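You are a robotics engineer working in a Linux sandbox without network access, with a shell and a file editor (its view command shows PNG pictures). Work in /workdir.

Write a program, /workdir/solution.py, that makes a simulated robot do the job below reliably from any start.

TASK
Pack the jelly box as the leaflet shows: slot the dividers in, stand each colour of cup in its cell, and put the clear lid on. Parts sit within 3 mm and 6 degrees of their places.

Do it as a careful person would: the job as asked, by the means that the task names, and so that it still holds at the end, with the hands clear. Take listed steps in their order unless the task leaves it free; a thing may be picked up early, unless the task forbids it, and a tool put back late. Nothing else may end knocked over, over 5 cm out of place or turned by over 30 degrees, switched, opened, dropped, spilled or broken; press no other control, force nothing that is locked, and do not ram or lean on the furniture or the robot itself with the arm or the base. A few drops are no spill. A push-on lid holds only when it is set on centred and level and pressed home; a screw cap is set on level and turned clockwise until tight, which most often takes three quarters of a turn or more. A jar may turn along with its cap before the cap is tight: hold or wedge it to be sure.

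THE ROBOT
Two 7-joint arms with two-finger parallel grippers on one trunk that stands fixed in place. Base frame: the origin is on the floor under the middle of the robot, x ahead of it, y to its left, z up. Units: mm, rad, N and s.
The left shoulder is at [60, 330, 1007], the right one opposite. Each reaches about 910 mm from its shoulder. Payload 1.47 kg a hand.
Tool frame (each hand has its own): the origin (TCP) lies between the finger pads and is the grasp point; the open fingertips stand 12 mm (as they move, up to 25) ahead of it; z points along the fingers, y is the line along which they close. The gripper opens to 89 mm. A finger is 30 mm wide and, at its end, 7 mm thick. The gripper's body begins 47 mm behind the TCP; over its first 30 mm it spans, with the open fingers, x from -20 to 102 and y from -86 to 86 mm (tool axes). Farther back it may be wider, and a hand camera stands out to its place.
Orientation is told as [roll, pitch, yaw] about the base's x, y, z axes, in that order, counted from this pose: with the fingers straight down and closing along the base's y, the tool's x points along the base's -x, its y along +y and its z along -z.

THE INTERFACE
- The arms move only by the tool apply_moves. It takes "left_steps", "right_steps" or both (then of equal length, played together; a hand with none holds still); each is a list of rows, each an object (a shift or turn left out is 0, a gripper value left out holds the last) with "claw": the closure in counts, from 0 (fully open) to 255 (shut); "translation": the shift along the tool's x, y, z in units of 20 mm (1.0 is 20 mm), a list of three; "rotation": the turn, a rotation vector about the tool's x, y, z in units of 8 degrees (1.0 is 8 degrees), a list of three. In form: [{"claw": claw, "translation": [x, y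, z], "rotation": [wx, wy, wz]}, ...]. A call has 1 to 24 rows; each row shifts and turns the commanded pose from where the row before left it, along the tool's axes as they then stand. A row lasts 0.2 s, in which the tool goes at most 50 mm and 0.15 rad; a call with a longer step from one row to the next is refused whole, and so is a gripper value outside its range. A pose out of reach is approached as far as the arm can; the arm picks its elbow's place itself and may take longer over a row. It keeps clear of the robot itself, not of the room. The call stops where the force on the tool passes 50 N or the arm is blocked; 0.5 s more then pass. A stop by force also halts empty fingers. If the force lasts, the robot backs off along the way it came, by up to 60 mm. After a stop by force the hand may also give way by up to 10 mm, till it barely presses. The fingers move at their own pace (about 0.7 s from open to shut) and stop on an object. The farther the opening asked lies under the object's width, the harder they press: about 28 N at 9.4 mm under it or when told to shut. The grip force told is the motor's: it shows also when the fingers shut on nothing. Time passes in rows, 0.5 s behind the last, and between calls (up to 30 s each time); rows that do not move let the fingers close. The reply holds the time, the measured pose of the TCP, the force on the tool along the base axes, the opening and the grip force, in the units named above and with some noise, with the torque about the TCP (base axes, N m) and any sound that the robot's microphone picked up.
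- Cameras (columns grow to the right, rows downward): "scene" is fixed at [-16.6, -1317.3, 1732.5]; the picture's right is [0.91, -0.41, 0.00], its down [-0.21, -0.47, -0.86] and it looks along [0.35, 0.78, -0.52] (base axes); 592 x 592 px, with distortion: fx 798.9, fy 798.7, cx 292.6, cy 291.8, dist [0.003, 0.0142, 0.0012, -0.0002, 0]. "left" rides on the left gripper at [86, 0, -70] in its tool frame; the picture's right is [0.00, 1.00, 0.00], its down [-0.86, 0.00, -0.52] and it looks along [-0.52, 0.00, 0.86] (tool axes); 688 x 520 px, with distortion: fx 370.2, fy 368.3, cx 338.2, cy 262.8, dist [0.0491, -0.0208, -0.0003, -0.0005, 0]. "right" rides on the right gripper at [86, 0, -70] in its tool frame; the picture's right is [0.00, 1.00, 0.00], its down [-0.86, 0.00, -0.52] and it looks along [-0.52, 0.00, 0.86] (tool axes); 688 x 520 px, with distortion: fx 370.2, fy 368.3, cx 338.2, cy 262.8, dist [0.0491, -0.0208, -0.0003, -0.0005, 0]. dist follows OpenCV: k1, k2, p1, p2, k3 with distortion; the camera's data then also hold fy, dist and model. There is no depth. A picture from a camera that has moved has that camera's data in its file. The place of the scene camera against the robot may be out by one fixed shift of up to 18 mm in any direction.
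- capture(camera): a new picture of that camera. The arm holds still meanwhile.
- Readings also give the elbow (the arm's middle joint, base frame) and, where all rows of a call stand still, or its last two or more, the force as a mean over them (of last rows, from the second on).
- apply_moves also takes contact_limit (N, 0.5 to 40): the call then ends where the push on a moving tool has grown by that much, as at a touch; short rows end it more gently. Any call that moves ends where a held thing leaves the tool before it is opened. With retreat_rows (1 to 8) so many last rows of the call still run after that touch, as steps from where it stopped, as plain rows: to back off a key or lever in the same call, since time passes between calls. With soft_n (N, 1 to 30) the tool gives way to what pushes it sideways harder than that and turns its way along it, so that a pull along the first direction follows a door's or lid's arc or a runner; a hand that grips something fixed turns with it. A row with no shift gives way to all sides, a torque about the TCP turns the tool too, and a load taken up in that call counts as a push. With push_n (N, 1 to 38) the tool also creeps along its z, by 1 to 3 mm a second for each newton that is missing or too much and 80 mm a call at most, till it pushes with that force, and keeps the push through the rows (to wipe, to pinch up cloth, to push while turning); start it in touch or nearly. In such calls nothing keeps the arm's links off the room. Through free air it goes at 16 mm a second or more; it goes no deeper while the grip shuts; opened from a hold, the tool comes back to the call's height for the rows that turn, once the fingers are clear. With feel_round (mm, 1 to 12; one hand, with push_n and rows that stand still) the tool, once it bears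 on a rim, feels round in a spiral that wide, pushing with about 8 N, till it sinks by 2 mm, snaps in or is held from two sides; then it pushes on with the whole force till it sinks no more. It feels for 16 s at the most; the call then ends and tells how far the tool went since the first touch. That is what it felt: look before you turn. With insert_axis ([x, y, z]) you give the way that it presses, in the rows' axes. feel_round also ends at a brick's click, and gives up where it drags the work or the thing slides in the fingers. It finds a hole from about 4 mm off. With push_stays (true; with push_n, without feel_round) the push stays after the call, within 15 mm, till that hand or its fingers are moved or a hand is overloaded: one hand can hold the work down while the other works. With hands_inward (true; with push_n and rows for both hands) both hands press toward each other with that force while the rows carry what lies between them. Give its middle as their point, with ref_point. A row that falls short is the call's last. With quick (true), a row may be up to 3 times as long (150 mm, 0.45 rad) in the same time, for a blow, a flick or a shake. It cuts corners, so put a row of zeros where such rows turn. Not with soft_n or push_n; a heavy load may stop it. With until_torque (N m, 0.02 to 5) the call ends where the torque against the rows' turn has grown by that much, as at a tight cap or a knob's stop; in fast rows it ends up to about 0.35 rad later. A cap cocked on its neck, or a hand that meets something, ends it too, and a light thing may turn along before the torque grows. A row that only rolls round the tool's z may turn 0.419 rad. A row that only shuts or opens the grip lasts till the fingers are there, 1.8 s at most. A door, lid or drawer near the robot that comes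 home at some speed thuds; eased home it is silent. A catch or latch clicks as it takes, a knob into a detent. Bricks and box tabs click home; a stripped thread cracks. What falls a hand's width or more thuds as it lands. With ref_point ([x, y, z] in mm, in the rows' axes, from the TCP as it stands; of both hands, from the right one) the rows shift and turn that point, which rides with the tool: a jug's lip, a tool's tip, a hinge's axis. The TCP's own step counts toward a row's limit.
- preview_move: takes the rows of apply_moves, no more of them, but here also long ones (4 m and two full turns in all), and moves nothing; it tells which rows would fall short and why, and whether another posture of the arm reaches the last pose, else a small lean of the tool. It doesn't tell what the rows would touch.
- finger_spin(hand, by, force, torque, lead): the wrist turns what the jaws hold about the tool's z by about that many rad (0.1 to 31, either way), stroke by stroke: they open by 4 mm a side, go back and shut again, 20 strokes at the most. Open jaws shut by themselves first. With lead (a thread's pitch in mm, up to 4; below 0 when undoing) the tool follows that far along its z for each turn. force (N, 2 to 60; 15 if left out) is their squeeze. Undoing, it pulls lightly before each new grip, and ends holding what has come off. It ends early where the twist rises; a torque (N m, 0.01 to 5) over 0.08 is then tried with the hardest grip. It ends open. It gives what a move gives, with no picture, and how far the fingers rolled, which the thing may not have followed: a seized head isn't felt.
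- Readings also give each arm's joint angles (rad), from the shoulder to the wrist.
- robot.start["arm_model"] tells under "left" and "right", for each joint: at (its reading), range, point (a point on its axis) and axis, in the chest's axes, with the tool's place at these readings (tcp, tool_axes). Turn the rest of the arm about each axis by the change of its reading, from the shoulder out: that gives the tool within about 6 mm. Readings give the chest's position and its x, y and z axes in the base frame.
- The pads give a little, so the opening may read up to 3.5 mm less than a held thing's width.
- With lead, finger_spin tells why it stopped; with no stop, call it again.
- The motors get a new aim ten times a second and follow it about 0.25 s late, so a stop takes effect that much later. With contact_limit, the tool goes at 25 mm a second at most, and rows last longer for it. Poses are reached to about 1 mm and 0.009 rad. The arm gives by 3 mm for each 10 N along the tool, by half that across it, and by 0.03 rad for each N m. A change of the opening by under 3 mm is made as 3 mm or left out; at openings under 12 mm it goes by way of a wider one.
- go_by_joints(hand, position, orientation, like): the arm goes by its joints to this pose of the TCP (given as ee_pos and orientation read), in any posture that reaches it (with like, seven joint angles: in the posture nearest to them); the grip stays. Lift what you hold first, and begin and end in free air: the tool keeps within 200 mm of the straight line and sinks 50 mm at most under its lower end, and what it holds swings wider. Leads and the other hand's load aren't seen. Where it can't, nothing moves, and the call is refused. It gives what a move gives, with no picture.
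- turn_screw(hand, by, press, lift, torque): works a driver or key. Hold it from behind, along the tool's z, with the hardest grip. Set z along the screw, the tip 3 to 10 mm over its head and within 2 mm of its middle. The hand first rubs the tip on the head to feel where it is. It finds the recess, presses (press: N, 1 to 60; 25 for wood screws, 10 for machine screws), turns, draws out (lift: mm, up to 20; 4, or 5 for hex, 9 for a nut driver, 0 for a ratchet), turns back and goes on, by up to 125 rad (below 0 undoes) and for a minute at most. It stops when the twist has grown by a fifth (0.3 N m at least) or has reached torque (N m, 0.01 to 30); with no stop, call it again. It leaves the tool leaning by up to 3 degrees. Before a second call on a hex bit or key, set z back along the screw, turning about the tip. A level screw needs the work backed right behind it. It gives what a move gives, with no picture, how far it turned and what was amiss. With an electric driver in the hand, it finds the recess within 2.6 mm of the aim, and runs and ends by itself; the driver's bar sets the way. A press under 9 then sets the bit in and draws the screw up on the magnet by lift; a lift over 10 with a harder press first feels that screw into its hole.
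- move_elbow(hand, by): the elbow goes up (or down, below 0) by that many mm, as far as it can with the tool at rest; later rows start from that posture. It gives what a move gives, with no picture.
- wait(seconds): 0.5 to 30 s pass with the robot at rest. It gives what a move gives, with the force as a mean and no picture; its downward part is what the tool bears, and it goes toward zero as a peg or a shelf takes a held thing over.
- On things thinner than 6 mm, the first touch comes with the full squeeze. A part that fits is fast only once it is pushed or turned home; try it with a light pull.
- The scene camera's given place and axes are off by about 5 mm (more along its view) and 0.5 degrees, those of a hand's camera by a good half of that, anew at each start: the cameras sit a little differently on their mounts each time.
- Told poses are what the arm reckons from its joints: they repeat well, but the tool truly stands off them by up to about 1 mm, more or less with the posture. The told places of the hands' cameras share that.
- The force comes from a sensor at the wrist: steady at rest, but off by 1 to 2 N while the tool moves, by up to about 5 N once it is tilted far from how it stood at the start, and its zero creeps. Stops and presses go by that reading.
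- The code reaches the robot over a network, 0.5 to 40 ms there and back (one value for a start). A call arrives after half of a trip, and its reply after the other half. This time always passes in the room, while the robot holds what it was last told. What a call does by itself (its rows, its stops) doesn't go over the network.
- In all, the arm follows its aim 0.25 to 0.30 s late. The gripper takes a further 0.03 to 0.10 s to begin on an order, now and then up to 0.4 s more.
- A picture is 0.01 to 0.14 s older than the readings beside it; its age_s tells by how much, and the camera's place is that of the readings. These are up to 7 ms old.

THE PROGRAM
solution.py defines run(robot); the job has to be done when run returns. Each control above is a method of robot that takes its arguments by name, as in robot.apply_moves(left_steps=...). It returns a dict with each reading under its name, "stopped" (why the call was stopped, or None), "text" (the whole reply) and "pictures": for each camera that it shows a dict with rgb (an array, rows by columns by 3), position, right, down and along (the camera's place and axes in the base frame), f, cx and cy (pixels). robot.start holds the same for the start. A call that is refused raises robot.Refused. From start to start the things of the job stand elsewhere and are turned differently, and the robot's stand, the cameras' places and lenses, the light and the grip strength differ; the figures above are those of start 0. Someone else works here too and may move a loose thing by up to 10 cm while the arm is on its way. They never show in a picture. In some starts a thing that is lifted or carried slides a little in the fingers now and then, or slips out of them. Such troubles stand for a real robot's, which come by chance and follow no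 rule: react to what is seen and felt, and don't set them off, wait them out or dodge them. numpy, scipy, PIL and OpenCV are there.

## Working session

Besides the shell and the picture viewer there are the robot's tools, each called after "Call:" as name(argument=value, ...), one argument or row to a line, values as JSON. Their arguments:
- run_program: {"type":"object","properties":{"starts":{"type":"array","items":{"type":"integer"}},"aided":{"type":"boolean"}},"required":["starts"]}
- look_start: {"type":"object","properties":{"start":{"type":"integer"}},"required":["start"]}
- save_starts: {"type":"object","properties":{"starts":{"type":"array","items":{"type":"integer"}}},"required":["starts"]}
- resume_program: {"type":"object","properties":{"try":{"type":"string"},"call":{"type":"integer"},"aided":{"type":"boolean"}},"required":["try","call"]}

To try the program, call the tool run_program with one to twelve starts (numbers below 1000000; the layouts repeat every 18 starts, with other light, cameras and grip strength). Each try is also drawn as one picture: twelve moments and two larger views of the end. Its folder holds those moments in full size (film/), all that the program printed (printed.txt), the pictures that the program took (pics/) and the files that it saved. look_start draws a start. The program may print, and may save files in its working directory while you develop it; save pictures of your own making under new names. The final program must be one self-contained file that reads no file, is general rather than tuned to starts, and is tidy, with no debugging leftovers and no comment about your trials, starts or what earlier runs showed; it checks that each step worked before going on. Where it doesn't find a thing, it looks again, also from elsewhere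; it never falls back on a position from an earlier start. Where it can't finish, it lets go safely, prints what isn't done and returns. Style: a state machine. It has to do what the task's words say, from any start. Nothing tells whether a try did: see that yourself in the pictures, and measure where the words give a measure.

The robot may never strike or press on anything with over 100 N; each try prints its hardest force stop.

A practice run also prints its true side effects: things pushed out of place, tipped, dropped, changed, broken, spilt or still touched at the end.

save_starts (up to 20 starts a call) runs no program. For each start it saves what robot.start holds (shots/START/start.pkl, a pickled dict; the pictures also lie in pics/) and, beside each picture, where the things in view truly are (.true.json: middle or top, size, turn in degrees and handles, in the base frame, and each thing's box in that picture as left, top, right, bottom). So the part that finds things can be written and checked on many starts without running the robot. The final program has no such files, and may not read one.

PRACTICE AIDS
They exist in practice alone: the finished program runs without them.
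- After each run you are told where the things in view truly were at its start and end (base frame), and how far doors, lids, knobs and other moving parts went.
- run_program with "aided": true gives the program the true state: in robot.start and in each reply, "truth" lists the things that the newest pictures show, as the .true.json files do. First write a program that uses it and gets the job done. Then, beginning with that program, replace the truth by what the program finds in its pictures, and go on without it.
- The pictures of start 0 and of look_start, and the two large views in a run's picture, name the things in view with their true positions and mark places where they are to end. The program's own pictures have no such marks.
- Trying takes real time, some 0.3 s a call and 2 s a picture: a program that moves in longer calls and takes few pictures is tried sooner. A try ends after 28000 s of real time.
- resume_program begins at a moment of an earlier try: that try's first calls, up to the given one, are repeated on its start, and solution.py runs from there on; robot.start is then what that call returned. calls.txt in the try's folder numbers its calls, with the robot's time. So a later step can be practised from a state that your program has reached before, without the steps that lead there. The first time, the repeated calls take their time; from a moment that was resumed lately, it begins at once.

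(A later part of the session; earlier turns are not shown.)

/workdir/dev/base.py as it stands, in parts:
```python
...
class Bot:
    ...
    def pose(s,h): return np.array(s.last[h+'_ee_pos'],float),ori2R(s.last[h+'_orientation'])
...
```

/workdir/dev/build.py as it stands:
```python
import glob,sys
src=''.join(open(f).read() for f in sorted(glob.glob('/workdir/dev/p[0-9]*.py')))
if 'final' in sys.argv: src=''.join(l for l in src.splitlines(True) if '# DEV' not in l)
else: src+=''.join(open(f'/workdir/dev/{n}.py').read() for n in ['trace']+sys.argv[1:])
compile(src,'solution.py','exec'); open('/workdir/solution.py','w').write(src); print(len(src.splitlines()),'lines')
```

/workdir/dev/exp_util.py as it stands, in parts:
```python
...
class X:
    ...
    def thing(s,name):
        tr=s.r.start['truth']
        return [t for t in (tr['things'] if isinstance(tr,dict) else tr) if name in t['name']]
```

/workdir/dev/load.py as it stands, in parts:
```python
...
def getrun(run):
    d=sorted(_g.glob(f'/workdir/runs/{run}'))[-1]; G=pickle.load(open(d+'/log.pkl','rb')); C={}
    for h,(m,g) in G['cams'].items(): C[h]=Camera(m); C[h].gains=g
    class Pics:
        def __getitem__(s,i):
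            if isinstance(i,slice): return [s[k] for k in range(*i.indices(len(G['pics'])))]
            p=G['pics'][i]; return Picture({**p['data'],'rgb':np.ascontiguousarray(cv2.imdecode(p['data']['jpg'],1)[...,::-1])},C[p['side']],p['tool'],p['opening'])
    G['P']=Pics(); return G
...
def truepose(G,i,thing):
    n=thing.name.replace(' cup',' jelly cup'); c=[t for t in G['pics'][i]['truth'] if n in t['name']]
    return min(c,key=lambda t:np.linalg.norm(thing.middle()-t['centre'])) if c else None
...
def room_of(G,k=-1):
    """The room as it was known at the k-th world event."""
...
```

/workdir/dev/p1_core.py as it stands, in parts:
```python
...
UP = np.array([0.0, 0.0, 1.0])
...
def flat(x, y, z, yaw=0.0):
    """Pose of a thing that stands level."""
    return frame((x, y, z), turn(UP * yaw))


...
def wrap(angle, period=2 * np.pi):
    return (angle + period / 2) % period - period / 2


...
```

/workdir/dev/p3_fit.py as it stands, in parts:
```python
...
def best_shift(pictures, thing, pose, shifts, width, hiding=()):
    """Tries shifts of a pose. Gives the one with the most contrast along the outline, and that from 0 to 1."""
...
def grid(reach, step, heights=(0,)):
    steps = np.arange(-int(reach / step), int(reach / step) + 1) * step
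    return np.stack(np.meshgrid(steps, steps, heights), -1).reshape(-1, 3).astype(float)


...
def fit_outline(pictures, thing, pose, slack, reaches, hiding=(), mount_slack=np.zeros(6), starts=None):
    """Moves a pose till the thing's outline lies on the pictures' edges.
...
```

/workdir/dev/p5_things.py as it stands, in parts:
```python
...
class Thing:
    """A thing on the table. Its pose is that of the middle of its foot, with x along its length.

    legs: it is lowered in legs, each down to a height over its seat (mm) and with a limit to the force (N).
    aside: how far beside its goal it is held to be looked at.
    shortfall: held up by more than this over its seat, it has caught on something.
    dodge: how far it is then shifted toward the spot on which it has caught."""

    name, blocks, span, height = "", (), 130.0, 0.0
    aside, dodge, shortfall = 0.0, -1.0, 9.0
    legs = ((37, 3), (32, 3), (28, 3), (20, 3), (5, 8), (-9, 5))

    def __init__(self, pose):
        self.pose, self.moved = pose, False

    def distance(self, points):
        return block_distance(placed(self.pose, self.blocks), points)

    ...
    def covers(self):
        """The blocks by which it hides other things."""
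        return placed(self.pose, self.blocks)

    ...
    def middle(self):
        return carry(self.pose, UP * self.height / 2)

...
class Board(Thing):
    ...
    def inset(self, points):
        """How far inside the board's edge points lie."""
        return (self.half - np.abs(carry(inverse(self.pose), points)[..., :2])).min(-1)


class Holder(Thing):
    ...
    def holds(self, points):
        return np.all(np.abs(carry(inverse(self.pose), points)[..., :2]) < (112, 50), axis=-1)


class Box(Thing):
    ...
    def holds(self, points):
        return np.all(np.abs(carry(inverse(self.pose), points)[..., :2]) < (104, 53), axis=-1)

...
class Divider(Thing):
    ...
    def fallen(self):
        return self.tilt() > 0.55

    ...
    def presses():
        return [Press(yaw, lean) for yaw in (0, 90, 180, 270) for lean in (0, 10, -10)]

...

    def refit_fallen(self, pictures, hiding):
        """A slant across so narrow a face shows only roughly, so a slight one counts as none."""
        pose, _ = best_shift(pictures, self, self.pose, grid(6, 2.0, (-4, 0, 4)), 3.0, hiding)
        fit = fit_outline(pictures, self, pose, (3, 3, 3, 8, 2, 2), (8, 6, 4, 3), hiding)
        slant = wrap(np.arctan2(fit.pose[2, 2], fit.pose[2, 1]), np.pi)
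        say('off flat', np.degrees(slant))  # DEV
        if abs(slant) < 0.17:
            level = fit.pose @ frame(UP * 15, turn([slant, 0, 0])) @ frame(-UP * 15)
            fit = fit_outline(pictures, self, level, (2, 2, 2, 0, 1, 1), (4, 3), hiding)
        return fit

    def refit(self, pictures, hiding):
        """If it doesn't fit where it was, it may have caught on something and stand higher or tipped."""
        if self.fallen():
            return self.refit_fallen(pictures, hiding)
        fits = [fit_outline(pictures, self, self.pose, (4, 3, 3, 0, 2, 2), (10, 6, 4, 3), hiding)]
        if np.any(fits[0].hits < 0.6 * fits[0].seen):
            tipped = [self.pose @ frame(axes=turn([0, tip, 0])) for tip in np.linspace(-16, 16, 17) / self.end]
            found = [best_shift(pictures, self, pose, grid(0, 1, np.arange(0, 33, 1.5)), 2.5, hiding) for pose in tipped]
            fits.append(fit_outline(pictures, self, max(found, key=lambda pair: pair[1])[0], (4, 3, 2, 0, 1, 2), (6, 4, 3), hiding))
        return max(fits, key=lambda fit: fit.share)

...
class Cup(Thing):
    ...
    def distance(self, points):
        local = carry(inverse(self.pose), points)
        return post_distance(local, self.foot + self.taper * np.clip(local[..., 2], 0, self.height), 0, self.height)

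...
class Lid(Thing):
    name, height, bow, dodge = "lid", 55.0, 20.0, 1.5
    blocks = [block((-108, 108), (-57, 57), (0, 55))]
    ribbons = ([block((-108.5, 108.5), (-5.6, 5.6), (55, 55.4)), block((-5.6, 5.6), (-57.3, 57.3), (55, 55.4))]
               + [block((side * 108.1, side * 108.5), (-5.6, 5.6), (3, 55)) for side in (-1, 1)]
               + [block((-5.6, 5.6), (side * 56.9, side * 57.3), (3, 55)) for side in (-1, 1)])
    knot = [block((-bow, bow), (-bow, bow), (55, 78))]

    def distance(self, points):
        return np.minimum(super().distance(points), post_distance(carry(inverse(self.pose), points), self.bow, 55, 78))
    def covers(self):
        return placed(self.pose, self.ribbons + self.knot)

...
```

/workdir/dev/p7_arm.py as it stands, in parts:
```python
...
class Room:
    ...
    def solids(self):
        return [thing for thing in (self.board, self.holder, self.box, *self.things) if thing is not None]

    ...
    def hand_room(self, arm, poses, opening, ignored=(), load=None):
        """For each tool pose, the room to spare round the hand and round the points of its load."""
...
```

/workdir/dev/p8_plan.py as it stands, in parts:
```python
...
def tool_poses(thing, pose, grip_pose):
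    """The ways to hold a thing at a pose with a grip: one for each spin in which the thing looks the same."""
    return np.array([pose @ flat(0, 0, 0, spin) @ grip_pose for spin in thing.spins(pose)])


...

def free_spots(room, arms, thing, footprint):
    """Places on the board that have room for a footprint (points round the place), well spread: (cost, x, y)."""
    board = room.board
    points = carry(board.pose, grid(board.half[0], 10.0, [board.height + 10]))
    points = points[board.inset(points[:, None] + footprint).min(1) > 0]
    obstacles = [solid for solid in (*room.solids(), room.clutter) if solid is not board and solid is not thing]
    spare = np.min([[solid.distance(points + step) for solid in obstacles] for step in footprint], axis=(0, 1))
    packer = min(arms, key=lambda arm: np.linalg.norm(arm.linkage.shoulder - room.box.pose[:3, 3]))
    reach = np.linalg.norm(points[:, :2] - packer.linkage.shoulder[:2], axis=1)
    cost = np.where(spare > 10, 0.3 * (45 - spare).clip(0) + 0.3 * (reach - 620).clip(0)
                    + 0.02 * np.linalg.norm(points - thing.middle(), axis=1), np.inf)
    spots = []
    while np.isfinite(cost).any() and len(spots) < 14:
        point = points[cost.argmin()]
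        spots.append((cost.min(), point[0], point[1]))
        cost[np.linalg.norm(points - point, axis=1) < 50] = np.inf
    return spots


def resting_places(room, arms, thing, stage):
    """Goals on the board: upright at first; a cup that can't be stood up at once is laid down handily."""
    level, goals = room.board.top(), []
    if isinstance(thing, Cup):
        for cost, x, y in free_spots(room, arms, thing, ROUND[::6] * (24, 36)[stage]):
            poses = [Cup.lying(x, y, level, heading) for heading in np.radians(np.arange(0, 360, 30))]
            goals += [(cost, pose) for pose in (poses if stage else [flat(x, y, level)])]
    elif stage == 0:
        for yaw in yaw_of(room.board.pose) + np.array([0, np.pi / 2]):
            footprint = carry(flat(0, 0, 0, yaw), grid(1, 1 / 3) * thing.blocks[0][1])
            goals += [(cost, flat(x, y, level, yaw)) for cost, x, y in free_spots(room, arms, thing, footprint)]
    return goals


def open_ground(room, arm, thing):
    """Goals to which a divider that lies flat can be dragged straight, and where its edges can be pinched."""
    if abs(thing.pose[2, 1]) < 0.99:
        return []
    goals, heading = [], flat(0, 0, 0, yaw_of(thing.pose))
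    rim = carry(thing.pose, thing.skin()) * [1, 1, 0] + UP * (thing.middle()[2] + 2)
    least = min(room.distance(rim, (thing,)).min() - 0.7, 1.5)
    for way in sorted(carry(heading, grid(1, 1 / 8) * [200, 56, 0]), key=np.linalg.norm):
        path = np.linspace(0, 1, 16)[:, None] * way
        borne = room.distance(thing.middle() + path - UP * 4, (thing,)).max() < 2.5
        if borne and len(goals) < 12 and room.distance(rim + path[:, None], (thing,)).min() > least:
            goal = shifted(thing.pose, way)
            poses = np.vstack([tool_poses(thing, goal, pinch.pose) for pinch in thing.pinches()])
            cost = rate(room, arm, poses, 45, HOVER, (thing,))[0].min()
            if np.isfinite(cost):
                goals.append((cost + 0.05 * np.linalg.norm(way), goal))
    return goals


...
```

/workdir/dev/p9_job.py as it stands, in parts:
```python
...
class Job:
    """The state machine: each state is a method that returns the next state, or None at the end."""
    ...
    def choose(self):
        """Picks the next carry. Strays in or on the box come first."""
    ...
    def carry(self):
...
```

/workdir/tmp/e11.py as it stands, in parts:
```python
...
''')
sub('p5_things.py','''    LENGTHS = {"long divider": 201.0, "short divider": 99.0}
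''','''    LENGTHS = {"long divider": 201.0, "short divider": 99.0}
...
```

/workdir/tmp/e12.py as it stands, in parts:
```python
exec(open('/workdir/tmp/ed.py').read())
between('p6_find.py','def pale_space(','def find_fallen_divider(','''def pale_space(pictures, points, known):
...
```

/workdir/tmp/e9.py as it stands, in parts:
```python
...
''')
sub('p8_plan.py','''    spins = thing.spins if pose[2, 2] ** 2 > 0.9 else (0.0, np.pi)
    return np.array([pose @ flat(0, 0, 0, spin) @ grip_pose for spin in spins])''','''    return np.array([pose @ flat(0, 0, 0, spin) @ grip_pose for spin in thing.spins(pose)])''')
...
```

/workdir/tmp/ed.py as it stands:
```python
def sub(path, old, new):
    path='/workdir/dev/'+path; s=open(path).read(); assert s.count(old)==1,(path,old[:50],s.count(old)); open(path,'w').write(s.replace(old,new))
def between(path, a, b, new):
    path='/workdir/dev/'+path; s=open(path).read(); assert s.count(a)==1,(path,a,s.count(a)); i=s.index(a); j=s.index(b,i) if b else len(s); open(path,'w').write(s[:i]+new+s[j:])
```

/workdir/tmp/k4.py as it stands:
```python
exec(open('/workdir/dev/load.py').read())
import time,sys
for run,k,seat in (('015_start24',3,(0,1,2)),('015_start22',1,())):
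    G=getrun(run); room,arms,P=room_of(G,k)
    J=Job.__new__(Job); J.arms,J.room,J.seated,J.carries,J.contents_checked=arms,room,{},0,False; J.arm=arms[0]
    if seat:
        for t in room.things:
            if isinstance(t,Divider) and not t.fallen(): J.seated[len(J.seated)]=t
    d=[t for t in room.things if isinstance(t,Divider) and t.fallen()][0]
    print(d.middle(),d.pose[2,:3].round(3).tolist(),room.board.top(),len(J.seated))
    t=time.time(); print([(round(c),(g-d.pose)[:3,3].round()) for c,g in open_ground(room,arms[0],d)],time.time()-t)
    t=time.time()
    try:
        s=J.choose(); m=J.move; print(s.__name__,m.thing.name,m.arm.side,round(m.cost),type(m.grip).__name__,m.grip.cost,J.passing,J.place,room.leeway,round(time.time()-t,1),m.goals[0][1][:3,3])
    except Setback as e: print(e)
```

```bash
cd /workdir && sed -n 200,290p dev/p6_find.py
```

```text
def find_dropped_divider(pictures, room, name):
    """A divider anywhere on the board: on edge it shows as a white line in the air, lying down as a pale strip."""
    board, step = room.board, 3.0
    corner = board.pose @ frame(-np.r_[board.half + 30, 6])
    cells = np.moveaxis(np.indices((*((board.half + 30) * 2 / step).astype(int), 30)), 0, -1)
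    points = carry(corner, cells * step)
    lines, strips = white_spaces(pictures, points, [thing for thing in room.things if isinstance(thing, Divider)])
    lines[points[..., 2] < board.top() + 20] = 0
    boxed = room.box.near(points, 0)
    lines[boxed] *= room.box.distance(points[boxed]) > 4.5
    room.spaces = lines, strips, corner  # DEV
    end, found = Divider.LENGTHS[name] / 2 / step, []
    along, ends = np.linspace(1 - end, end - 1, 14), [-end - 1.5, end + 1.5]
    line = [(1, along, [0], [5]), (-0.6, along, [-2, 2], [5]), (-0.6, ends, [0], [5])]
    strip = [(1, along, [0], [-4, -1, 1, 4]), (-0.4, along, [0], [-6.3, 6.3]), (-0.4, along, [-2, 2], [-4, 4]),
             (-0.4, ends, [0], [-3, 0, 3])]
    for fallen, space, parts in ((False, lines, line), (True, strips, strip)):
        seeds = cells[(space > 0.5) & (board.inset(points) > 0)] - [0, 0, 5 * (not fallen)]
        if len(seeds):
            score, pose = breed(space, seeds, parts, (fallen / 4, 1 / end, 1 / end))
            divider = Divider(corner @ frame(pose[:3, 3] * step, pose[:3, :3]) @ frame(-UP * 15), name)
            if divider.tilt() > np.pi / 2:
                divider.pose = divider.pose @ divider.OVERTURN
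            fit = fit_outline(pictures, divider, divider.pose, (3, 3, 3, 8 * divider.fallen(), 2, 2), (5, 4, 3), room.covers())
            say('dropped', name[:1], fallen, score, fit.share)  # DEV
            found.append((score * fit.share, Divider(fit.pose, name)))
    return [divider for score, divider in sorted(found, key=lambda pair: pair[0])[-1:] if score > 0.2]


def find_cups(pictures, board, box, seated):
    """Makes up two cups of each colour with those already seated: first those whose labels plainly face up."""
    cups = [thing for thing in seated if isinstance(thing, Cup)]

    def missing(colour):
        return sum(cup.colour == colour for cup in cups) < 2

    def unclaimed(point):
        return board.inset(point) > -150 and all(np.linalg.norm((point - cup.middle())[:2]) > 20 for cup in cups)

    def admit(found, least):
        say([(c.colour[:3], round(np.degrees(c.tilt())), round(float(s), 2)) for s, c in sorted(found, key=lambda p: -p[0])[:10] if s > 0.3])  # DEV
        for score, cup in sorted(found, key=lambda pair: -pair[0]):
            if score > least and missing(cup.colour) and unclaimed(cup.middle()):
                cups.append(cup)

    tops, sides = [TopView(pictures, board.top() + height) for height in (Cup.height, 14)]
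    admit([labelled_cup(pictures, spot, board, box) for spot in filter(unclaimed, tops.peaks(tops.discs(Cup.label), 0.77))], 0.5)
    for colour in filter(missing, COLOURS):
        patches = ndimage.gaussian_filter(np.maximum(tops.like(colour), sides.like(colour)), 3)
        spots = list(filter(unclaimed, sides.peaks(patches, 0.12)))[:8]
        admit([cup_at(pictures, colour, spot, board, box) for spot in spots], 0.6)
    return [cup for cup in cups if cup not in seated]


def showing(pictures, spot):
    return [picture for picture in pictures if picture.shows(picture.project(spot[None]))[0]]


def ground_at(spot, board, box):
    """The height on which a thing would lie at a spot."""
    return board.top() + FLOOR * box.holds(spot) if board.inset(spot) > 0 else board.pose[2, 3]


def best_cup(pictures, colour, poses, reach):
    """How well a cup near one of the poses explains the pictures, and that cup."""
    found = []
    for pose in poses:
        pose, score = best_shift(pictures, Cup(pose, colour), pose, grid(reach, 3.0), 2.5)
        cup = Cup(pose, colour)
        filling = cup.fillings(pictures)[colour]
        found.append((score * (ramp(filling, 0.02, 0.12) if cup.tilt() < 0.3 else ramp(filling, 0.1, 0.4)), cup))
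    return max(found, key=lambda pair: pair[0])


def labelled_cup(pictures, spot, board, box):
    pictures, pose = showing(pictures, spot), flat(*spot[:2], ground_at(spot, board, box))
    fillings = Cup(pose, COLOURS[0]).fillings(pictures)
    return best_cup(pictures, max(fillings, key=fillings.get), [pose], 3)


def cup_at(pictures, colour, spot, board, box):
    x, y, level = *spot[:2], ground_at(spot, board, box)
    levels = (level, level + Divider.height) if box.holds(spot) else (level,)
    poses = [flat(x, y, level), frame((x, y, level + Cup.height), turn([np.pi, 0, 0]))]
    poses += [Cup.lying(x, y, level, heading) for level in levels for heading in np.radians(np.arange(0, 360, 22.5))]
    return best_cup(showing(pictures, spot), colour, poses, 15)
```

```bash
cd /workdir && cat > tmp/e.py <<'E'
exec(open('/workdir/tmp/ed.py').read())
between('p5_things.py','    def refit_fallen(self','        slant = wrap(','''    def fit_fallen(self, pictures, pose, reaches, hiding):
        """A slant across so narrow a face shows only roughly, so a slight one counts as none."""
        fit = fit_outline(pictures, self, pose, (3, 3, 3, 8, 2, 2), reaches, hiding)
''')
sub('p5_things.py','''            return self.refit_fallen(pictures, hiding)
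''','''            pose, _ = best_shift(pictures, self, self.pose, grid(6, 2.0, (-4, 0, 4)), 3.0, hiding)
            return self.fit_fallen(pictures, pose, (8, 6, 4, 3), hiding)
''')
sub('p6_find.py','''            fit = fit_outline(pictures, divider, divider.pose, (3, 3, 3, 8 * divider.fallen(), 2, 2), (5, 4, 3), room.covers())
''','''            if divider.fallen():
                fit = divider.fit_fallen(pictures, divider.pose, (5, 4, 3), room.covers())
            else:
                fit = fit_outline(pictures, divider, divider.pose, (3, 3, 3, 0, 2, 2), (5, 4, 3), room.covers())
''')
sub('p8_plan.py','''        borne = room.distance(thing.middle() + path - UP * 4, (thing,)).max() < 2.5
        if borne and len(goals) < 12 and room.distance(rim + path[:, None], (thing,)).min() > least:
''','''        level = np.ptp(room.distance(thing.middle() + path, (thing,))) < 2
        if level and len(goals) < 12 and room.distance(rim + path[:, None], (thing,)).min() > least:
''')
s=open('/workdir/tmp/k4.py').read().replace("    print(d.middle(),d.pose","    d.pose=d.fit_fallen(P,d.pose,(5,4,3),room.covers(d)).pose\n    print(d.middle(),d.pose"); open('/workdir/tmp/k4.py','w').write(s)
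E
python3 tmp/e.py; python3 tmp/k4.py
```

```text
[ 553.7 -143.3  771.2] [0.009, -1.0, -0.0] 769.2546477738504 3
[(9, array([  -1., -125.,    0.]))] 0.5302574634552002
inspect lid right 51 Grip 0 False None 0 8.8 [ 635.7 -110.2  769.3]
[ 556.8 -183.3  790.7] [-0.003, -1.0, 0.0] 768.6474572267612 0
[(8, array([-21.,  -0.,   0.])), (5, array([-28.,  -1.,   0.])), (28, array([-15.,  25.,   0.])), (8, array([-20., -25.,   0.])), (8, array([-22.,  24.,   0.])), (6, array([-35.,  -1.,   0.])), (5, array([-27., -26.,   0.])), (6, array([-29.,  24.,   0.])), (5, array([-34., -26.,   0.])), (6, array([-36.,  24.,   0.])), (5, array([  1., -50.,   0.])), (6, array([-1., 50.,  0.]))] 1.87969970703125
inspect long divider right 39 Pinch 0 True None 0 3.2 [460.    0.  884.6]
```

```bash
cd /workdir && cat >> tmp/k4.py <<'E'
    if seat:
        m.thing.pose=min(m.goals,key=lambda g:g[0])[1]; m.thing.moved=True
        s=J.choose(); m=J.move; print(s.__name__,m.thing.name,m.arm.side,round(m.cost),type(m.grip).__name__,m.grip.cost,J.passing,J.place,room.leeway,[(round(c),(g-d.pose)[:3,3].round()) for c,g in m.goals])
E
python3 tmp/k4.py
```

```text
[ 553.7 -143.3  771.2] [0.009, -1.0, -0.0] 769.2546477738504 3
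[(9, array([  -1., -125.,    0.]))] 0.5476250648498535
inspect lid right 51 Grip 0 False None 0 9.6 [ 635.7 -110.2  769.3]
inspect short divider right 48 Press 0 False None 0 [(9, array([  -1., -125.,    0.])), (9, array([   6., -125.,    0.]))]
[ 556.8 -183.3  790.7] [-0.003, -1.0, 0.0] 768.6474572267612 0
[(8, array([-21.,  -0.,   0.])), (5, array([-28.,  -1.,   0.])), (28, array([-15.,  25.,   0.])), (8, array([-20., -25.,   0.])), (8, array([-22.,  24.,   0.])), (6, array([-35.,  -1.,   0.])), (5, array([-27., -26.,   0.])), (6, array([-29.,  24.,   0.])), (5, array([-34., -26.,   0.])), (6, array([-36.,  24.,   0.])), (5, array([  1., -50.,   0.])), (6, array([-1., 50.,  0.]))] 1.852160930633545
inspect long divider right 39 Pinch 0 True None 0 2.8 [460.    0.  884.6]
```

```bash
cd /workdir && python3 dev/build.py drop
```

```text
2214 lines
```

Call:
run_program(
  starts=[22,24],
  aided=true,
)

```text
start 22: the program ran to its end; ended at 1592 s after 1129 calls; force stops 0; side effects: none; picture: runs/016_start22/film.png
truly, at the start (base frame, mm): blue gift box base middle [676.0, 61.0, 784.0], turned -168.0 degrees; long divider middle [543.0, -184.0, 789.0], turned -89.0 degrees; short divider middle [578.0, -123.0, 789.0], turned -89.0 degrees; short divider middle [580.0, -243.0, 789.0], turned -89.0 degrees; short divider middle [615.0, -182.0, 789.0], turned -89.0 degrees; red jelly cup middle [631.0, 483.0, 777.0], turned 1.0 degrees; orange jelly cup middle [635.0, 314.0, 792.0], turned 158.0 degrees; green jelly cup middle [558.0, 489.0, 777.0], turned -84.0 degrees; purple jelly cup middle [508.0, 391.0, 792.0], turned -94.0 degrees; red jelly cup middle [515.0, 101.0, 792.0], turned 35.0 degrees; orange jelly cup middle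 [767.0, 401.0, 792.0], turned -17.0 degrees; green jelly cup middle [502.0, 175.0, 792.0], turned 81.0 degrees; purple jelly cup middle [725.0, 272.0, 792.0], turned 107.0 degrees; clear lid middle [722.0, -181.0, 808.0], turned -89.0 degrees; divider holder middle [579.0, -183.0, 777.0], turned -89.0 degrees
truly, at the end (base frame, mm): blue gift box base middle [676.0, 61.0, 784.0], turned -168.0 degrees; long divider middle [676.0, 61.0, 788.0], turned -168.0 degrees; short divider middle [725.0, 71.0, 788.0], turned -78.0 degrees; short divider middle [676.0, 61.0, 788.0], turned -78.0 degrees; short divider middle [663.0, -29.0, 772.0], turned 25.0 degrees; red jelly cup middle [631.0, 483.0, 777.0], turned 1.0 degrees; orange jelly cup middle [635.0, 314.0, 792.0], turned 158.0 degrees; green jelly cup middle [558.0, 489.0, 777.0], turned -84.0 degrees; purple jelly cup middle [508.0, 391.0, 792.0], turned -94.0 degrees; red jelly cup middle [515.0, 101.0, 792.0], turned 35.0 degrees; orange jelly cup middle [767.0, 401.0, 792.0], turned -17.0 degrees; green jelly cup middle [502.0, 175.0, 792.0], turned 81.0 degrees; purple jelly cup middle [725.0, 272.0, 792.0], turned 107.0 degrees; clear lid middle [709.0, -177.0, 808.0], turned -89.0 degrees
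setback: the long divider has slipped out of the fingers
setback: the short divider has slipped out of the fingers
setback: the short divider has slipped out of the fingers
setback: the short divider has slipped out of the fingers
setback: no way to get hold of: short divider
setback: no way to get hold of: short divider
setback: no way to get hold of: short divider
setback: no way to get hold of: short divider
Not done: short divider, purple cup, green cup, orange cup, red cup, red cup, orange cup, green cup, purple cup, lid

start 24: the program ran to its end; ended at 1674 s after 1223 calls; force stops 0; side effects: none; picture: runs/016_start24/film.png
truly, at the start (base frame, mm): blue gift box base middle [612.0, 120.0, 784.0], turned 92.0 degrees; long divider middle [449.0, -145.0, 789.0], turned -90.0 degrees; short divider middle [485.0, -85.0, 789.0], turned -90.0 degrees; short divider middle [485.0, -205.0, 789.0], turned -90.0 degrees; short divider middle [521.0, -145.0, 789.0], turned -90.0 degrees; red jelly cup middle [518.0, 420.0, 792.0], turned -3.0 degrees; orange jelly cup middle [429.0, 286.0, 792.0], turned 98.0 degrees; green jelly cup middle [607.0, 521.0, 777.0], turned -174.0 degrees; purple jelly cup middle [505.0, 350.0, 792.0], turned 104.0 degrees; red jelly cup middle [472.0, 32.0, 792.0], turned 168.0 degrees; orange jelly cup middle [457.0, 516.0, 777.0], turned -150.0 degrees; green jelly cup middle [430.0, 137.0, 792.0], turned 108.0 degrees; purple jelly cup middle [589.0, 275.0, 792.0], turned 36.0 degrees; clear lid middle [628.0, -145.0, 808.0], turned -90.0 degrees; divider holder middle [485.0, -145.0, 777.0], turned -90.0 degrees; brown work board middle [555.0, 110.0, 764.0], turned -90.0 degrees
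truly, at the end (base frame, mm): blue gift box base middle [612.0, 120.0, 784.0], turned 92.0 degrees; long divider middle [612.0, 121.0, 788.0], turned -88.0 degrees; short divider middle [569.0, -10.0, 772.0], turned -14.0 degrees; short divider middle [612.0, 121.0, 788.0], turned 3.0 degrees; short divider middle [614.0, 70.0, 788.0], turned -178.0 degrees; red jelly cup middle [518.0, 420.0, 792.0], turned -3.0 degrees; orange jelly cup middle [429.0, 286.0, 792.0], turned 98.0 degrees; green jelly cup middle [607.0, 521.0, 777.0], turned -174.0 degrees; purple jelly cup middle [505.0, 350.0, 792.0], turned 104.0 degrees; red jelly cup middle [477.0, 49.0, 792.0], turned 168.0 degrees; orange jelly cup middle [457.0, 516.0, 777.0], turned -150.0 degrees; green jelly cup middle [430.0, 137.0, 792.0], turned 108.0 degrees; purple jelly cup middle [589.0, 275.0, 792.0], turned 36.0 degrees; clear lid middle [607.0, -151.0, 808.0], turned -90.0 degrees
setback: the long divider has slipped out of the fingers
setback: the long divider is not where it was
setback: no way to get hold of: long divider
setback: the short divider has slipped out of the fingers
setback: the short divider has slipped out of the fingers
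setback: no way to get hold of: short divider
setback: no way to get hold of: short divider
setback: no way to get hold of: short divider
setback: no way to get hold of: short divider
Not done: short divider, purple cup, green cup, orange cup, red cup, red cup, orange cup, green cup, purple cup, lid
```

```bash
cd /workdir && for s in 22 24; do echo "#### $s"; grep "DROP\|SETBACK\|grip \|touched\|off flat\|hand_over\|dragged\| down \|Traceback" runs/016_start$s/log.txt | cut -c1-120 | head -60; done
cat > tmp/m1.py <<'E'
import cv2,glob,numpy as np
t=[cv2.imread(f'/workdir/runs/016_start{s}/film.png')[600:,100:540] for s in (22,24)]
cv2.imwrite('/workdir/tmp/m.png',cv2.resize(np.hstack(t),None,fx=1.5,fy=1.5,interpolation=cv2.INTER_CUBIC))
E
python3 tmp/m1.py
```

```text
#### 22
212 grip long divider right cost 10 19 [ 0.5 -0.4  0.5] 2.40 24.50 
218 DROP long divider 0.60 [614.8  -1.4 914.7]
220 SETBACK the long divider has slipped out of the fingers
291 off flat 5.59
332 off flat -0.39
335 off flat 0.34
347 grip long divider left cost 10 36 [ 0.2 -0.2 -6.1] 30.00 18.70 
354 == hand_over p66 cpu93
372 grip long divider right cost 10 38 [-0.4  0.7  0. ] 3.30 25.10 
407 down 0.80 [0.4 0.2] [  -1.5   -0.4    3.8  100.  -380.     0. ]
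451 grip short divider left cost 0 21 [ 0.1 -0.5  0.2] 2.40 24.40 
453 DROP short divider -1.00 [576.4 -98.7 847.9]
456 SETBACK the short divider has slipped out of the fingers
611 grip short divider left cost 0 20 [ 0.3 -0.2  0. ] 2.40 24.70 
638 down -1.00 [-0.1 -0.7] [  0.   -0.3   3.7 140.   60.  -10. ]
674 grip short divider left cost 20 38 [ 0.  -0.4 -0.2] 2.40 24.30 
677 DROP short divider 0.00 [ 577.3 -213.3  880. ]
681 SETBACK the short divider has slipped out of the fingers
816 grip short divider right cost 10 38 [-0.1 -0.2  0. ] 2.40 24.60 
846 down -0.50 [0.4 0.3] [ -0.5   0.    3.6 -60.   10.    0. ]
879 grip short divider right cost 0 12 [ 0.2 -0.3  0.4] 2.40 24.90 
885 DROP short divider 0.60 [636.3 -46.1 880.9]
887 SETBACK the short divider has slipped out of the fingers
962 off flat -6.37
1029 grip lid right cost 0 76 [ 0.   0.2 -0.5] 39.90 27.30 
1047 down -0.70 [0.2 0.1] [ -1.1   0.    3.7 -20.   80.   40. ]
1051 SETBACK no way to get hold of: short divider
1147 off flat -5.18
1213 grip lid right cost 0 76 [0.2 0.4 0.4] 39.90 27.00 
1233 down 0.10 [0.3 0.1] [ -1.1  -0.1   4.2 -70.  160.   50. ]
1237 SETBACK no way to get hold of: short divider
1321 off flat -6.49
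1386 grip lid right cost 0 76 [-0.7 -0.3  1.2] 39.90 26.80 
1404 down -1.50 [0.2 0.5] [ -0.7  -0.5   3.8  30.  170.  -30. ]
1409 SETBACK no way to get hold of: short divider
1489 off flat -5.01
1557 grip lid right cost 0 76 [-0.5  0.1 -0.8] 39.90 26.90 
1577 down -1.00 [0.2 0.3] [  -0.1    0.1    3.1  -50.  -150.     0. ]
1581 SETBACK no way to get hold of: short divider
#### 24
214 grip long divider left cost 0 10 [-0.5  0.3  0.4] 2.40 21.20 
218 DROP long divider 0.10 [ 471.5 -148.6  878.5]
221 SETBACK the long divider has slipped out of the fingers
346 SETBACK the long divider is not where it was
503 grip red cup right cost 0 7 [ 0.1 -0.   0.7] 35.50 9.40 
519 down -1.20 [-0.  0.] [  0.7   0.4   3.1   0.  -40.    0. ]
523 SETBACK no way to get hold of: long divider
600 off flat 11.24
659 grip long divider left cost 30 56 [-0.3  0.1 -0.1] 2.40 21.70 
684 down 0.00 [ 0.3 -0.3] [  -0.7    0.2    4.4 -180.   -20.   -20. ]
714 grip short divider left cost 0 10 [0.6 0.1 0.1] 2.40 21.50 
719 DROP short divider 0.60 [551.4  13.4 878.8]
721 SETBACK the short divider has slipped out of the fingers
800 off flat 8.40
849 grip short divider right cost 0 17 [ 0.  -0.3  0. ] 2.40 21.70 
878 down -1.90 [-0.2  0.9] [   0.     0.1    3.5 -110.   140.     0. ]
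911 grip short divider right cost 0 16 [-0.3  0.  -0.7] 2.40 21.90 
914 DROP short divider 0.00 [ 484.1 -180.3  877.2]
916 SETBACK the short divider has slipped out of the fingers
1013 off flat 9.25
1067 grip short divider left cost 0 10 [-0.1 -0.   0.9] 2.40 21.70 
1094 down -0.00 [ 0.6 -0.2] [ -0.8  -0.3   4.3  20.  140.    0. ]
1119 off flat 10.19
1159 grip lid right cost 0 50 [ 0.7  0.6 -0.8] 40.00 23.70 
1177 down -1.50 [ 0.2 -0.4] [ -0.2   0.1   3.4 -30.   90.   10. ]
1181 SETBACK no way to get hold of: short divider
1254 off flat 7.34
1294 off flat 11.01
1294 SETBACK no way to get hold of: short divider
1370 off flat -90.00
1370 off flat 9.15
1409 off flat 11.02
1446 grip lid right cost 0 49 [-0.3  0.2  0.3] 40.00 23.50 
1468 down -0.90 [ 0.8 -0.1] [ -0.3  -0.8   5.   40.  250.   20. ]
1472 SETBACK no way to get hold of: short divider
1564 off flat 7.79
1604 off flat 10.19
1645 grip lid right cost 0 49 [ 0.4 -0.6  0.2] 40.00 24.70 
1666 down -0.60 [0.6 0. ] [  -1.5   -0.2    3.9  -30.  -140.   -10. ]
1670 SETBACK no way to get hold of: short divider
```

View /workdir/tmp/m.png

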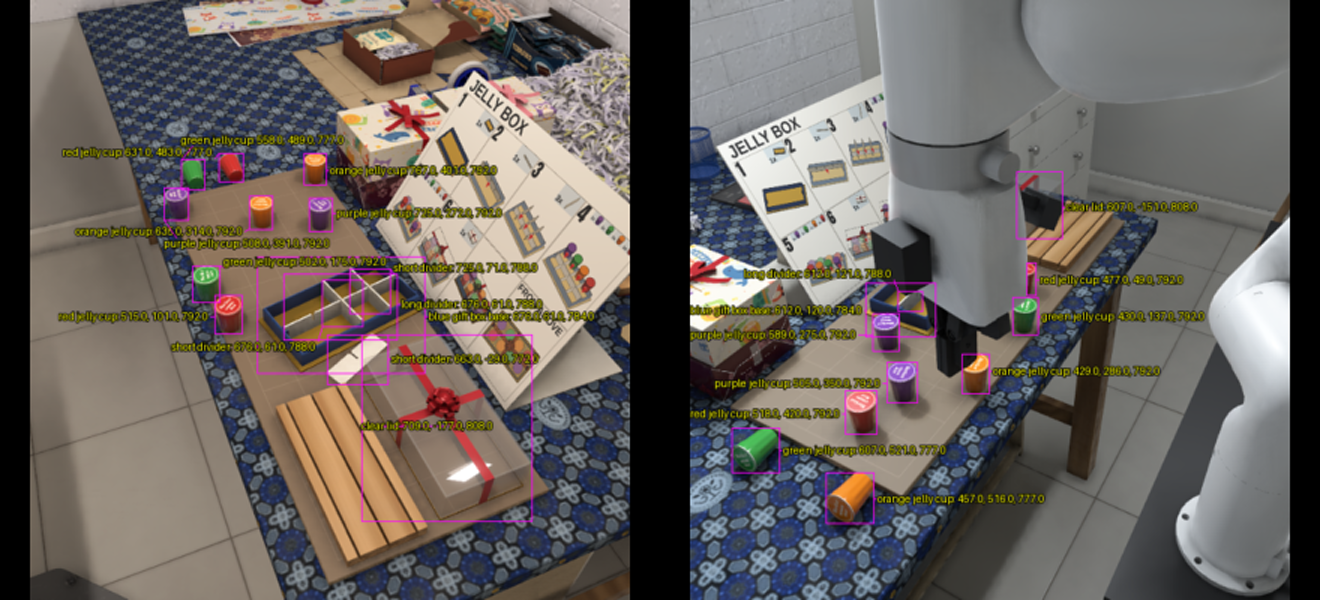

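```bash
cd /workdir && cat > tmp/k5.py <<'E'
exec(open('/workdir/dev/load.py').read())
import time,sys,os
def case(run,k):
    f=f'/workdir/tmp/room_{run}_{k}.pkl'
    G=getrun(run); room,arms,P=room_of(G,k)
    J=Job.__new__(Job); J.arms,J.room,J.seated,J.carries,J.contents_checked=arms,room,{},0,False; J.arm=arms[0]
    for t in room.things:
        if isinstance(t,Divider) and not t.fallen() and room.box.holds(t.middle()): J.seated[len(J.seated)]=t
    return G,room,arms,P,J
if __name__=='__main__':
  for run,k in (('016_start22',4),('016_start24',6),('015_start24',3)):
    G,room,arms,P,J=case(run,k)
    d=[t for t in room.things if isinstance(t,Divider) and t.fallen()][0]
    if run[:3]=='015': d.pose=d.fit_fallen(P,d.pose,(5,4,3),room.covers(d)).pose
    w=[e for e in G['events'] if e['kind']=='world'][k]
    print(run,d.middle(),d.pose[2,:3].round(3).tolist(),len(J.seated),[truepose(G,i,d) for i in range(w['n']-24,w['n']) if truepose(G,i,d) and truepose(G,i,d)['tilt']>20][:1])
    print(' presses',[room.hand_room(arms[0],tool_poses(d,d.pose,g.pose),0).max().round(1).item() for g in d.presses()])
    t=time.time(); print(' ',[(round(c),(g-d.pose)[:3,3].round()) for c,g in open_ground(room,arms[0],d)],time.time()-t)
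    for _ in range(2):
      t=time.time()
      try:
        s=J.choose(); m=J.move; print(' ',m.thing.name,m.arm.side,round(m.cost),type(m.grip).__name__,m.grip.cost,J.passing,J.place,room.leeway,round(time.time()-t,1),(min(m.goals,key=lambda g:g[0])[1]-m.thing.pose)[:3,3])
        if isinstance(m.grip,Pinch): break
        m.thing.pose=min(m.goals,key=lambda g:g[0])[1]; m.thing.moved=True
      except Setback as e: print(e); break
E
python3 tmp/k5.py
```

```text
016_start22 [661.6 -28.6 773.1] [0.017, -1.0, -0.0] 3 [{'name': 'short divider', 'centre': [663.0, -29.0, 772.0], 'size': [99.0, 3.0, 30.0], 'yaw': 25.0, 'tilt': 94, 'foot_top_z': [769.0, 776.0]}]
 presses [-7.2, -5.2, -5.0, 1.5, 1.6, 1.6, -7.2, -5.0, -5.2, 1.5, 1.6, 1.6]
  [] 0.8800499439239502
  lid right 78 Grip 0 False None 0 8.6 [-13.    3.2  -0. ]
no way to get hold of: short divider
016_start24 [570.  -11.3 774. ] [0.006, 1.0, 0.0] 3 [{'name': 'short divider', 'centre': [569.0, -10.0, 772.0], 'size': [99.0, 3.0, 30.0], 'yaw': -14.0, 'tilt': 98, 'foot_top_z': [769.0, 776.0]}]
 presses [-6.1, -4.0, -7.5, -4.1, -7.7, 1.6, -6.1, -7.5, -4.0, -4.1, 1.6, -7.7]
  [(13, array([-99.,  17.,   0.])), (12, array([-122.,   29.,    0.])), (11, array([-123.,   22.,    0.])), (11, array([-125.,   16.,    0.])), (11, array([-146.,   35.,    0.])), (11, array([-147.,   28.,    0.])), (11, array([-149.,   21.,    0.]))] 1.2952630519866943
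  short divider left 50 Press 20 False None 0 4.0 [-149.1   21.5    0. ]
  short divider left 28 Pinch 0 True None 0 1.2 [ 42.6   4.4 110.9]
015_start24 [ 553.7 -143.3  771.2] [0.009, -1.0, -0.0] 2 [{'name': 'short divider', 'centre': [553.0, -143.0, 770.0], 'size': [99.0, 3.0, 30.0], 'yaw': -91.0, 'tilt': 90, 'foot_top_z': [769.0, 771.0]}]
 presses [-9.7, -11.2, -10.5, -5.7, -11.6, -1.8, -9.7, -10.5, -11.2, -5.7, -1.8, -11.6]
  [(9, array([  -1., -125.,    0.]))] 0.6756198406219482
  short divider left 15 Grip 0 False 2 0 0.2 [128.2 155.3  -0.4]
  short divider left 12 Grip 0 False 2 0 0.2 [0. 0. 0.]
```

```bash
cd /workdir && cat > tmp/e.py <<'E'
exec(open('/workdir/tmp/ed.py').read())
sub('p5_things.py','abs(slant) < 0.17','abs(slant) < 0.26')
sub('p8_plan.py','abs(thing.pose[2, 1]) < 0.99','abs(thing.pose[2, 1]) < 0.95')
between('p8_plan.py','def free_spots(','    packer = min(','''def free_spots(room, arms, thing, footprint, berth):
    """Places on the board that have room for a footprint (points round the place), well spread: (cost, x, y).

    They leave `berth` mm more round a fallen divider, for the fingers."""
    board = room.board
    points = carry(board.pose, grid(board.half[0], 10.0, [board.height + 10]))
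    points = points[board.inset(points[:, None] + footprint).min(1) > -thing.overhang]
    obstacles = [solid for solid in (*room.solids(), room.clutter) if solid is not board and solid is not thing]
    spare = np.min([[solid.distance(points + step) - berth * (isinstance(solid, Divider) and solid.fallen())
                     for solid in obstacles] for step in footprint], axis=(0, 1))
''')
sub('p8_plan.py','ROUND[::6] * (24, 36)[stage]):','ROUND[::6] * (24, 36)[stage], 30):')
sub('p8_plan.py','    elif stage == 0:\n','    else:\n')
sub('p8_plan.py','''            goals += [(cost, flat(x, y, level, yaw)) for cost, x, y in free_spots(room, arms, thing, footprint)]
''','''            spots = free_spots(room, arms, thing, footprint, (30, 10)[stage])
            goals += [(cost, flat(x, y, level, yaw)) for cost, x, y in spots]
''')
sub('p5_things.py','''    dodge: how far it is then shifted toward the spot on which it has caught."""''','''    dodge: how far it is then shifted toward the spot on which it has caught.
    overhang: how far it may stand out over the board's edge."""''')
sub('p5_things.py','aside, dodge, shortfall = 0.0, -1.0, 9.0','aside, dodge, shortfall, overhang = 0.0, -1.0, 9.0, 0.0')
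sub('p5_things.py','name, height, bow, dodge = "lid", 55.0, 20.0, 1.5','name, height, bow, dodge, overhang = "lid", 55.0, 20.0, 1.5, 35.0')
s=open('/workdir/tmp/k5.py').read().replace("room.box.holds(t.middle()):","np.linalg.norm((t.middle()-room.box.middle())[:2])<60:").replace("for _ in range(2)","for _ in range(3)"); open('/workdir/tmp/k5.py','w').write(s)
E
python3 tmp/e.py; sed -i "s/('015_start24',3)/('015_start24',3),('016_start24',2)/" tmp/k5.py; python3 tmp/k5.py 2>&1 | cut -c1-330; grep -n "" runs/016_start24/log.txt | sed -n '/ 221 \|:221/,/:659/p' | cut -c1-200 | grep -v "\[(" | head -70
```

```text
016_start22 [661.6 -28.6 773.1] [0.017, -1.0, -0.0] 3 [{'name': 'short divider', 'centre': [663.0, -29.0, 772.0], 'size': [99.0, 3.0, 30.0], 'yaw': 25.0, 'tilt': 94, 'foot_top_z': [769.0, 776.0]}]
 presses [-7.2, -5.2, -5.0, 1.5, 1.6, 1.6, -7.2, -5.0, -5.2, 1.5, 1.6, 1.6]
  [] 0.9940824508666992
  lid right 85 Grip 0 False None 0 10.0 [-12.6 -26.8  -0. ]
  short divider left 28 Pinch 0 True None 0 1.1 [-208.    42.2  111.3]
016_start24 [570.  -11.3 774. ] [0.006, 1.0, 0.0] 3 [{'name': 'short divider', 'centre': [569.0, -10.0, 772.0], 'size': [99.0, 3.0, 30.0], 'yaw': -14.0, 'tilt': 98, 'foot_top_z': [769.0, 776.0]}]
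 presses [-6.1, -4.0, -7.5, -4.1, -7.7, 1.6, -6.1, -7.5, -4.0, -4.1, 1.6, -7.7]
  [(13, array([-99.,  17.,   0.])), (12, array([-122.,   29.,    0.])), (11, array([-123.,   22.,    0.])), (11, array([-125.,   16.,    0.])), (11, array([-146.,   35.,    0.])), (11, array([-147.,   28.,    0.])), (11, array([-149.,   21.,    0.]))] 1.052107810974121
  short divider left 50 Press 20 False None 0 3.6 [-149.1   21.5    0. ]
  short divider left 28 Pinch 0 True None 0 1.3 [ 42.6   4.4 110.9]
015_start24 [ 553.7 -143.3  771.2] [0.009, -1.0, -0.0] 2 [{'name': 'short divider', 'centre': [553.0, -143.0, 770.0], 'size': [99.0, 3.0, 30.0], 'yaw': -91.0, 'tilt': 90, 'foot_top_z': [769.0, 771.0]}]
 presses [-9.7, -11.2, -10.5, -5.7, -11.6, -1.8, -9.7, -10.5, -11.2, -5.7, -1.8, -11.6]
  [(9, array([  -1., -125.,    0.]))] 0.5318319797515869
  short divider left 15 Grip 0 False 2 0 0.2 [128.2 155.3  -0.4]
  short divider left 12 Grip 0 False 2 0 0.2 [0. 0. 0.]
  short divider left 12 Grip 0 False 2 0 0.2 [0. 0. 0.]
Traceback (most recent call last):
  File "/workdir/tmp/k5.py", line 13, in <module>
    d=[t for t in room.things if isinstance(t,Divider) and t.fallen()][0]
      ~~~~~~~~~~~~~~~~~~~~~~~~~~~~~~~~~~~~~~~~~~~~~~~~~~~~~~~~~~~~~~~~^^^
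IndexError: list index out of range
28:221 DIP long divider 0.00 19.90
29:221 SETBACK the long divider has slipped out of the fingers
30:221 == recover p41 cpu47
31:221 == survey p41 cpu47
32:301 == recognise p63 cpu49
33:301 box [np.float64(0.94), np.float64(0.94)]
34:301 sho [0.82, 0.39, 0.96, 0.99]
35:301 sho [0.83, 0.39, 0.96, 0.9]
36:301 sho [0.83, 0.49, 0.9, 0.65]
37:301 lon [0.87, 0.49]
41:301 world lid[ 0.7 -0.6 -1.8] sho[ 0.  -1.1 -0.4] sho[ 0.2 -0.5 -0.2] sho[ 0.8 -0.8 -0.8] lon[  4.7 -10.2 -12.2] red[ 1.  0. -0.] gre[ 1.  0. -0.] red[ 0. -1. -0.] ora[ 2.  1. -0.] pur[ 1.  0. -0.]
42:301 == choose p63 cpu81
43:301 == inspect p63 cpu81
44:346 fit long divider p64 [92  0] [112  94] moved [ 0.1 -0.1  0. ] [-0.   0.2  0.5] err[  4.8 -10.2 -12.2] tilt 0/0 yaw0.1
45:346 SETBACK the long divider is not where it was
46:346 == recover p65 cpu82
47:346 == survey p65 cpu82
48:439 == recognise p89 cpu83
49:439 box [np.float64(0.96), np.float64(0.96)]
50:439 lon [0.83, 0.53, 0.81, 0.81]
51:439 sho [0.81, 0.84]
52:439 sho [0.81, 0.81]
53:439 sho [0.97, 0.25]
57:439 world lid[ 1.  -0.8 -0.9] lon[ 1.6 -0.4 -2.8] sho[ 0.3 -0.5  0.6] sho[ 0.7 -0.3  0.2] sho[ 0.6 -0.6 -0.1] gre[ 1.  0. -0.] red[ 1.  0. -0.] red[ 0. -1. -0.] ora[ 2.  1. -0.] pur[ 1.  0. -0.] pu
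58:439 == choose p89 cpu114
59:439 == inspect p89 cpu117
60:479 fit short divider p90 [54 48] [60 54] moved [ 0.7  0.9 -2.4] [-0.   0.1  0.5] err[-0.6  0.1 -1.8] tilt 0/0 yaw-0.1
61:479 == choose p91 cpu118
62:479 == inspect p91 cpu122
63:490 fit red cup p92 [144 138] [144 144] moved [-1.4 -0.1 -1.1] [0. 0. 0.] err[-0.4 -0.1 -1.1] tilt 0/0
64:490 fit red cup p92 [144 138] [144 144] moved [-0.   0.  -0.1] [0. 0. 0.] err[-0.4 -0.1 -1.2] tilt 0/0
65:490 == grasp p93 cpu123
66:492 fit red cup p93 [144 143 141] [144 144 144] moved [ 0.  -0.2  0.2] [0. 0. 0.] err[-0.4 -0.3 -1. ] tilt 0/0
67:503 grip red cup right cost 0 7 [ 0.1 -0.   0.7] 35.50 9.40 
68:503 == lift p94 cpu123
69:506 == carry p94 cpu123
70:508 == set_down p94 cpu124
71:514 leg 20 [-0.2 -0.4]
72:516 leg 5 [ 0.1 -0.2]
73:519 down -1.20 [-0.  0.] [  0.7   0.4   3.1   0.  -40.    0. ]
74:519 == let_go p94 cpu124
75:523 == choose p94 cpu124
76:523 SETBACK no way to get hold of: long divider
77:523 == recover p94 cpu127
78:523 == survey p94 cpu127
79:600 == recognise p118 cpu129
80:600 box [np.float64(0.95), np.float64(0.95)]
81:600 sho [0.32, 0.38, 0.77, 0.86]
82:600 sho [0.32, 0.38, 0.77, 0.7]
83:600 sho [0.32, 0.38, 0.7, 0.42]
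84:600 lon [0.32, 0.38]
85:600 in place l 0.08
86:600 dropped l False 0.63 0.93
87:600 off flat 11.24
88:600 dropped l True 0.19 0.30
92:600 world lid[ 0.6 -0.6 -0.6] sho[-0.1  0.1  1.4] sho[ 0.5 -0.7  0. ] sho[-0.6 -0.6  0.9] lon[ 0.2 -0.1  0.4] gre[ 1.  0. -0.] red[ 0. -1. -0.] red[ 2.  1. -0.] ora[ 2.  1. -0.] pur[ 1.  0. -0.] pu
93:600 == choose p118 cpu166
94:600 == inspect p118 cpu166
95:641 fit long divider p119 [105  93] [112  94] moved [ 0.3  0.1 -0.6] [ 0.  -0.4  0.5] err[ 0.2  0.2 -0.2] tilt 0/0 yaw0.2
96:641 seat long divider [-234.   148.1   12.8] [1.8 0.1]
97:641 == grasp p120 cpu167
98:648 fit long divider p120 [100  93  92] [112  94  92] moved [-0.1  0.  -0.1] [-0.  0.  0.] err[ 0.2  0.1 -0.3] tilt 0/0 yaw0.2
99:659 grip long divider left cost 30 56 [-0.3  0.1 -0.1] 2.40 21.70 
```

```bash
cd /workdir && python3 dev/build.py
```

```text
2196 lines
```

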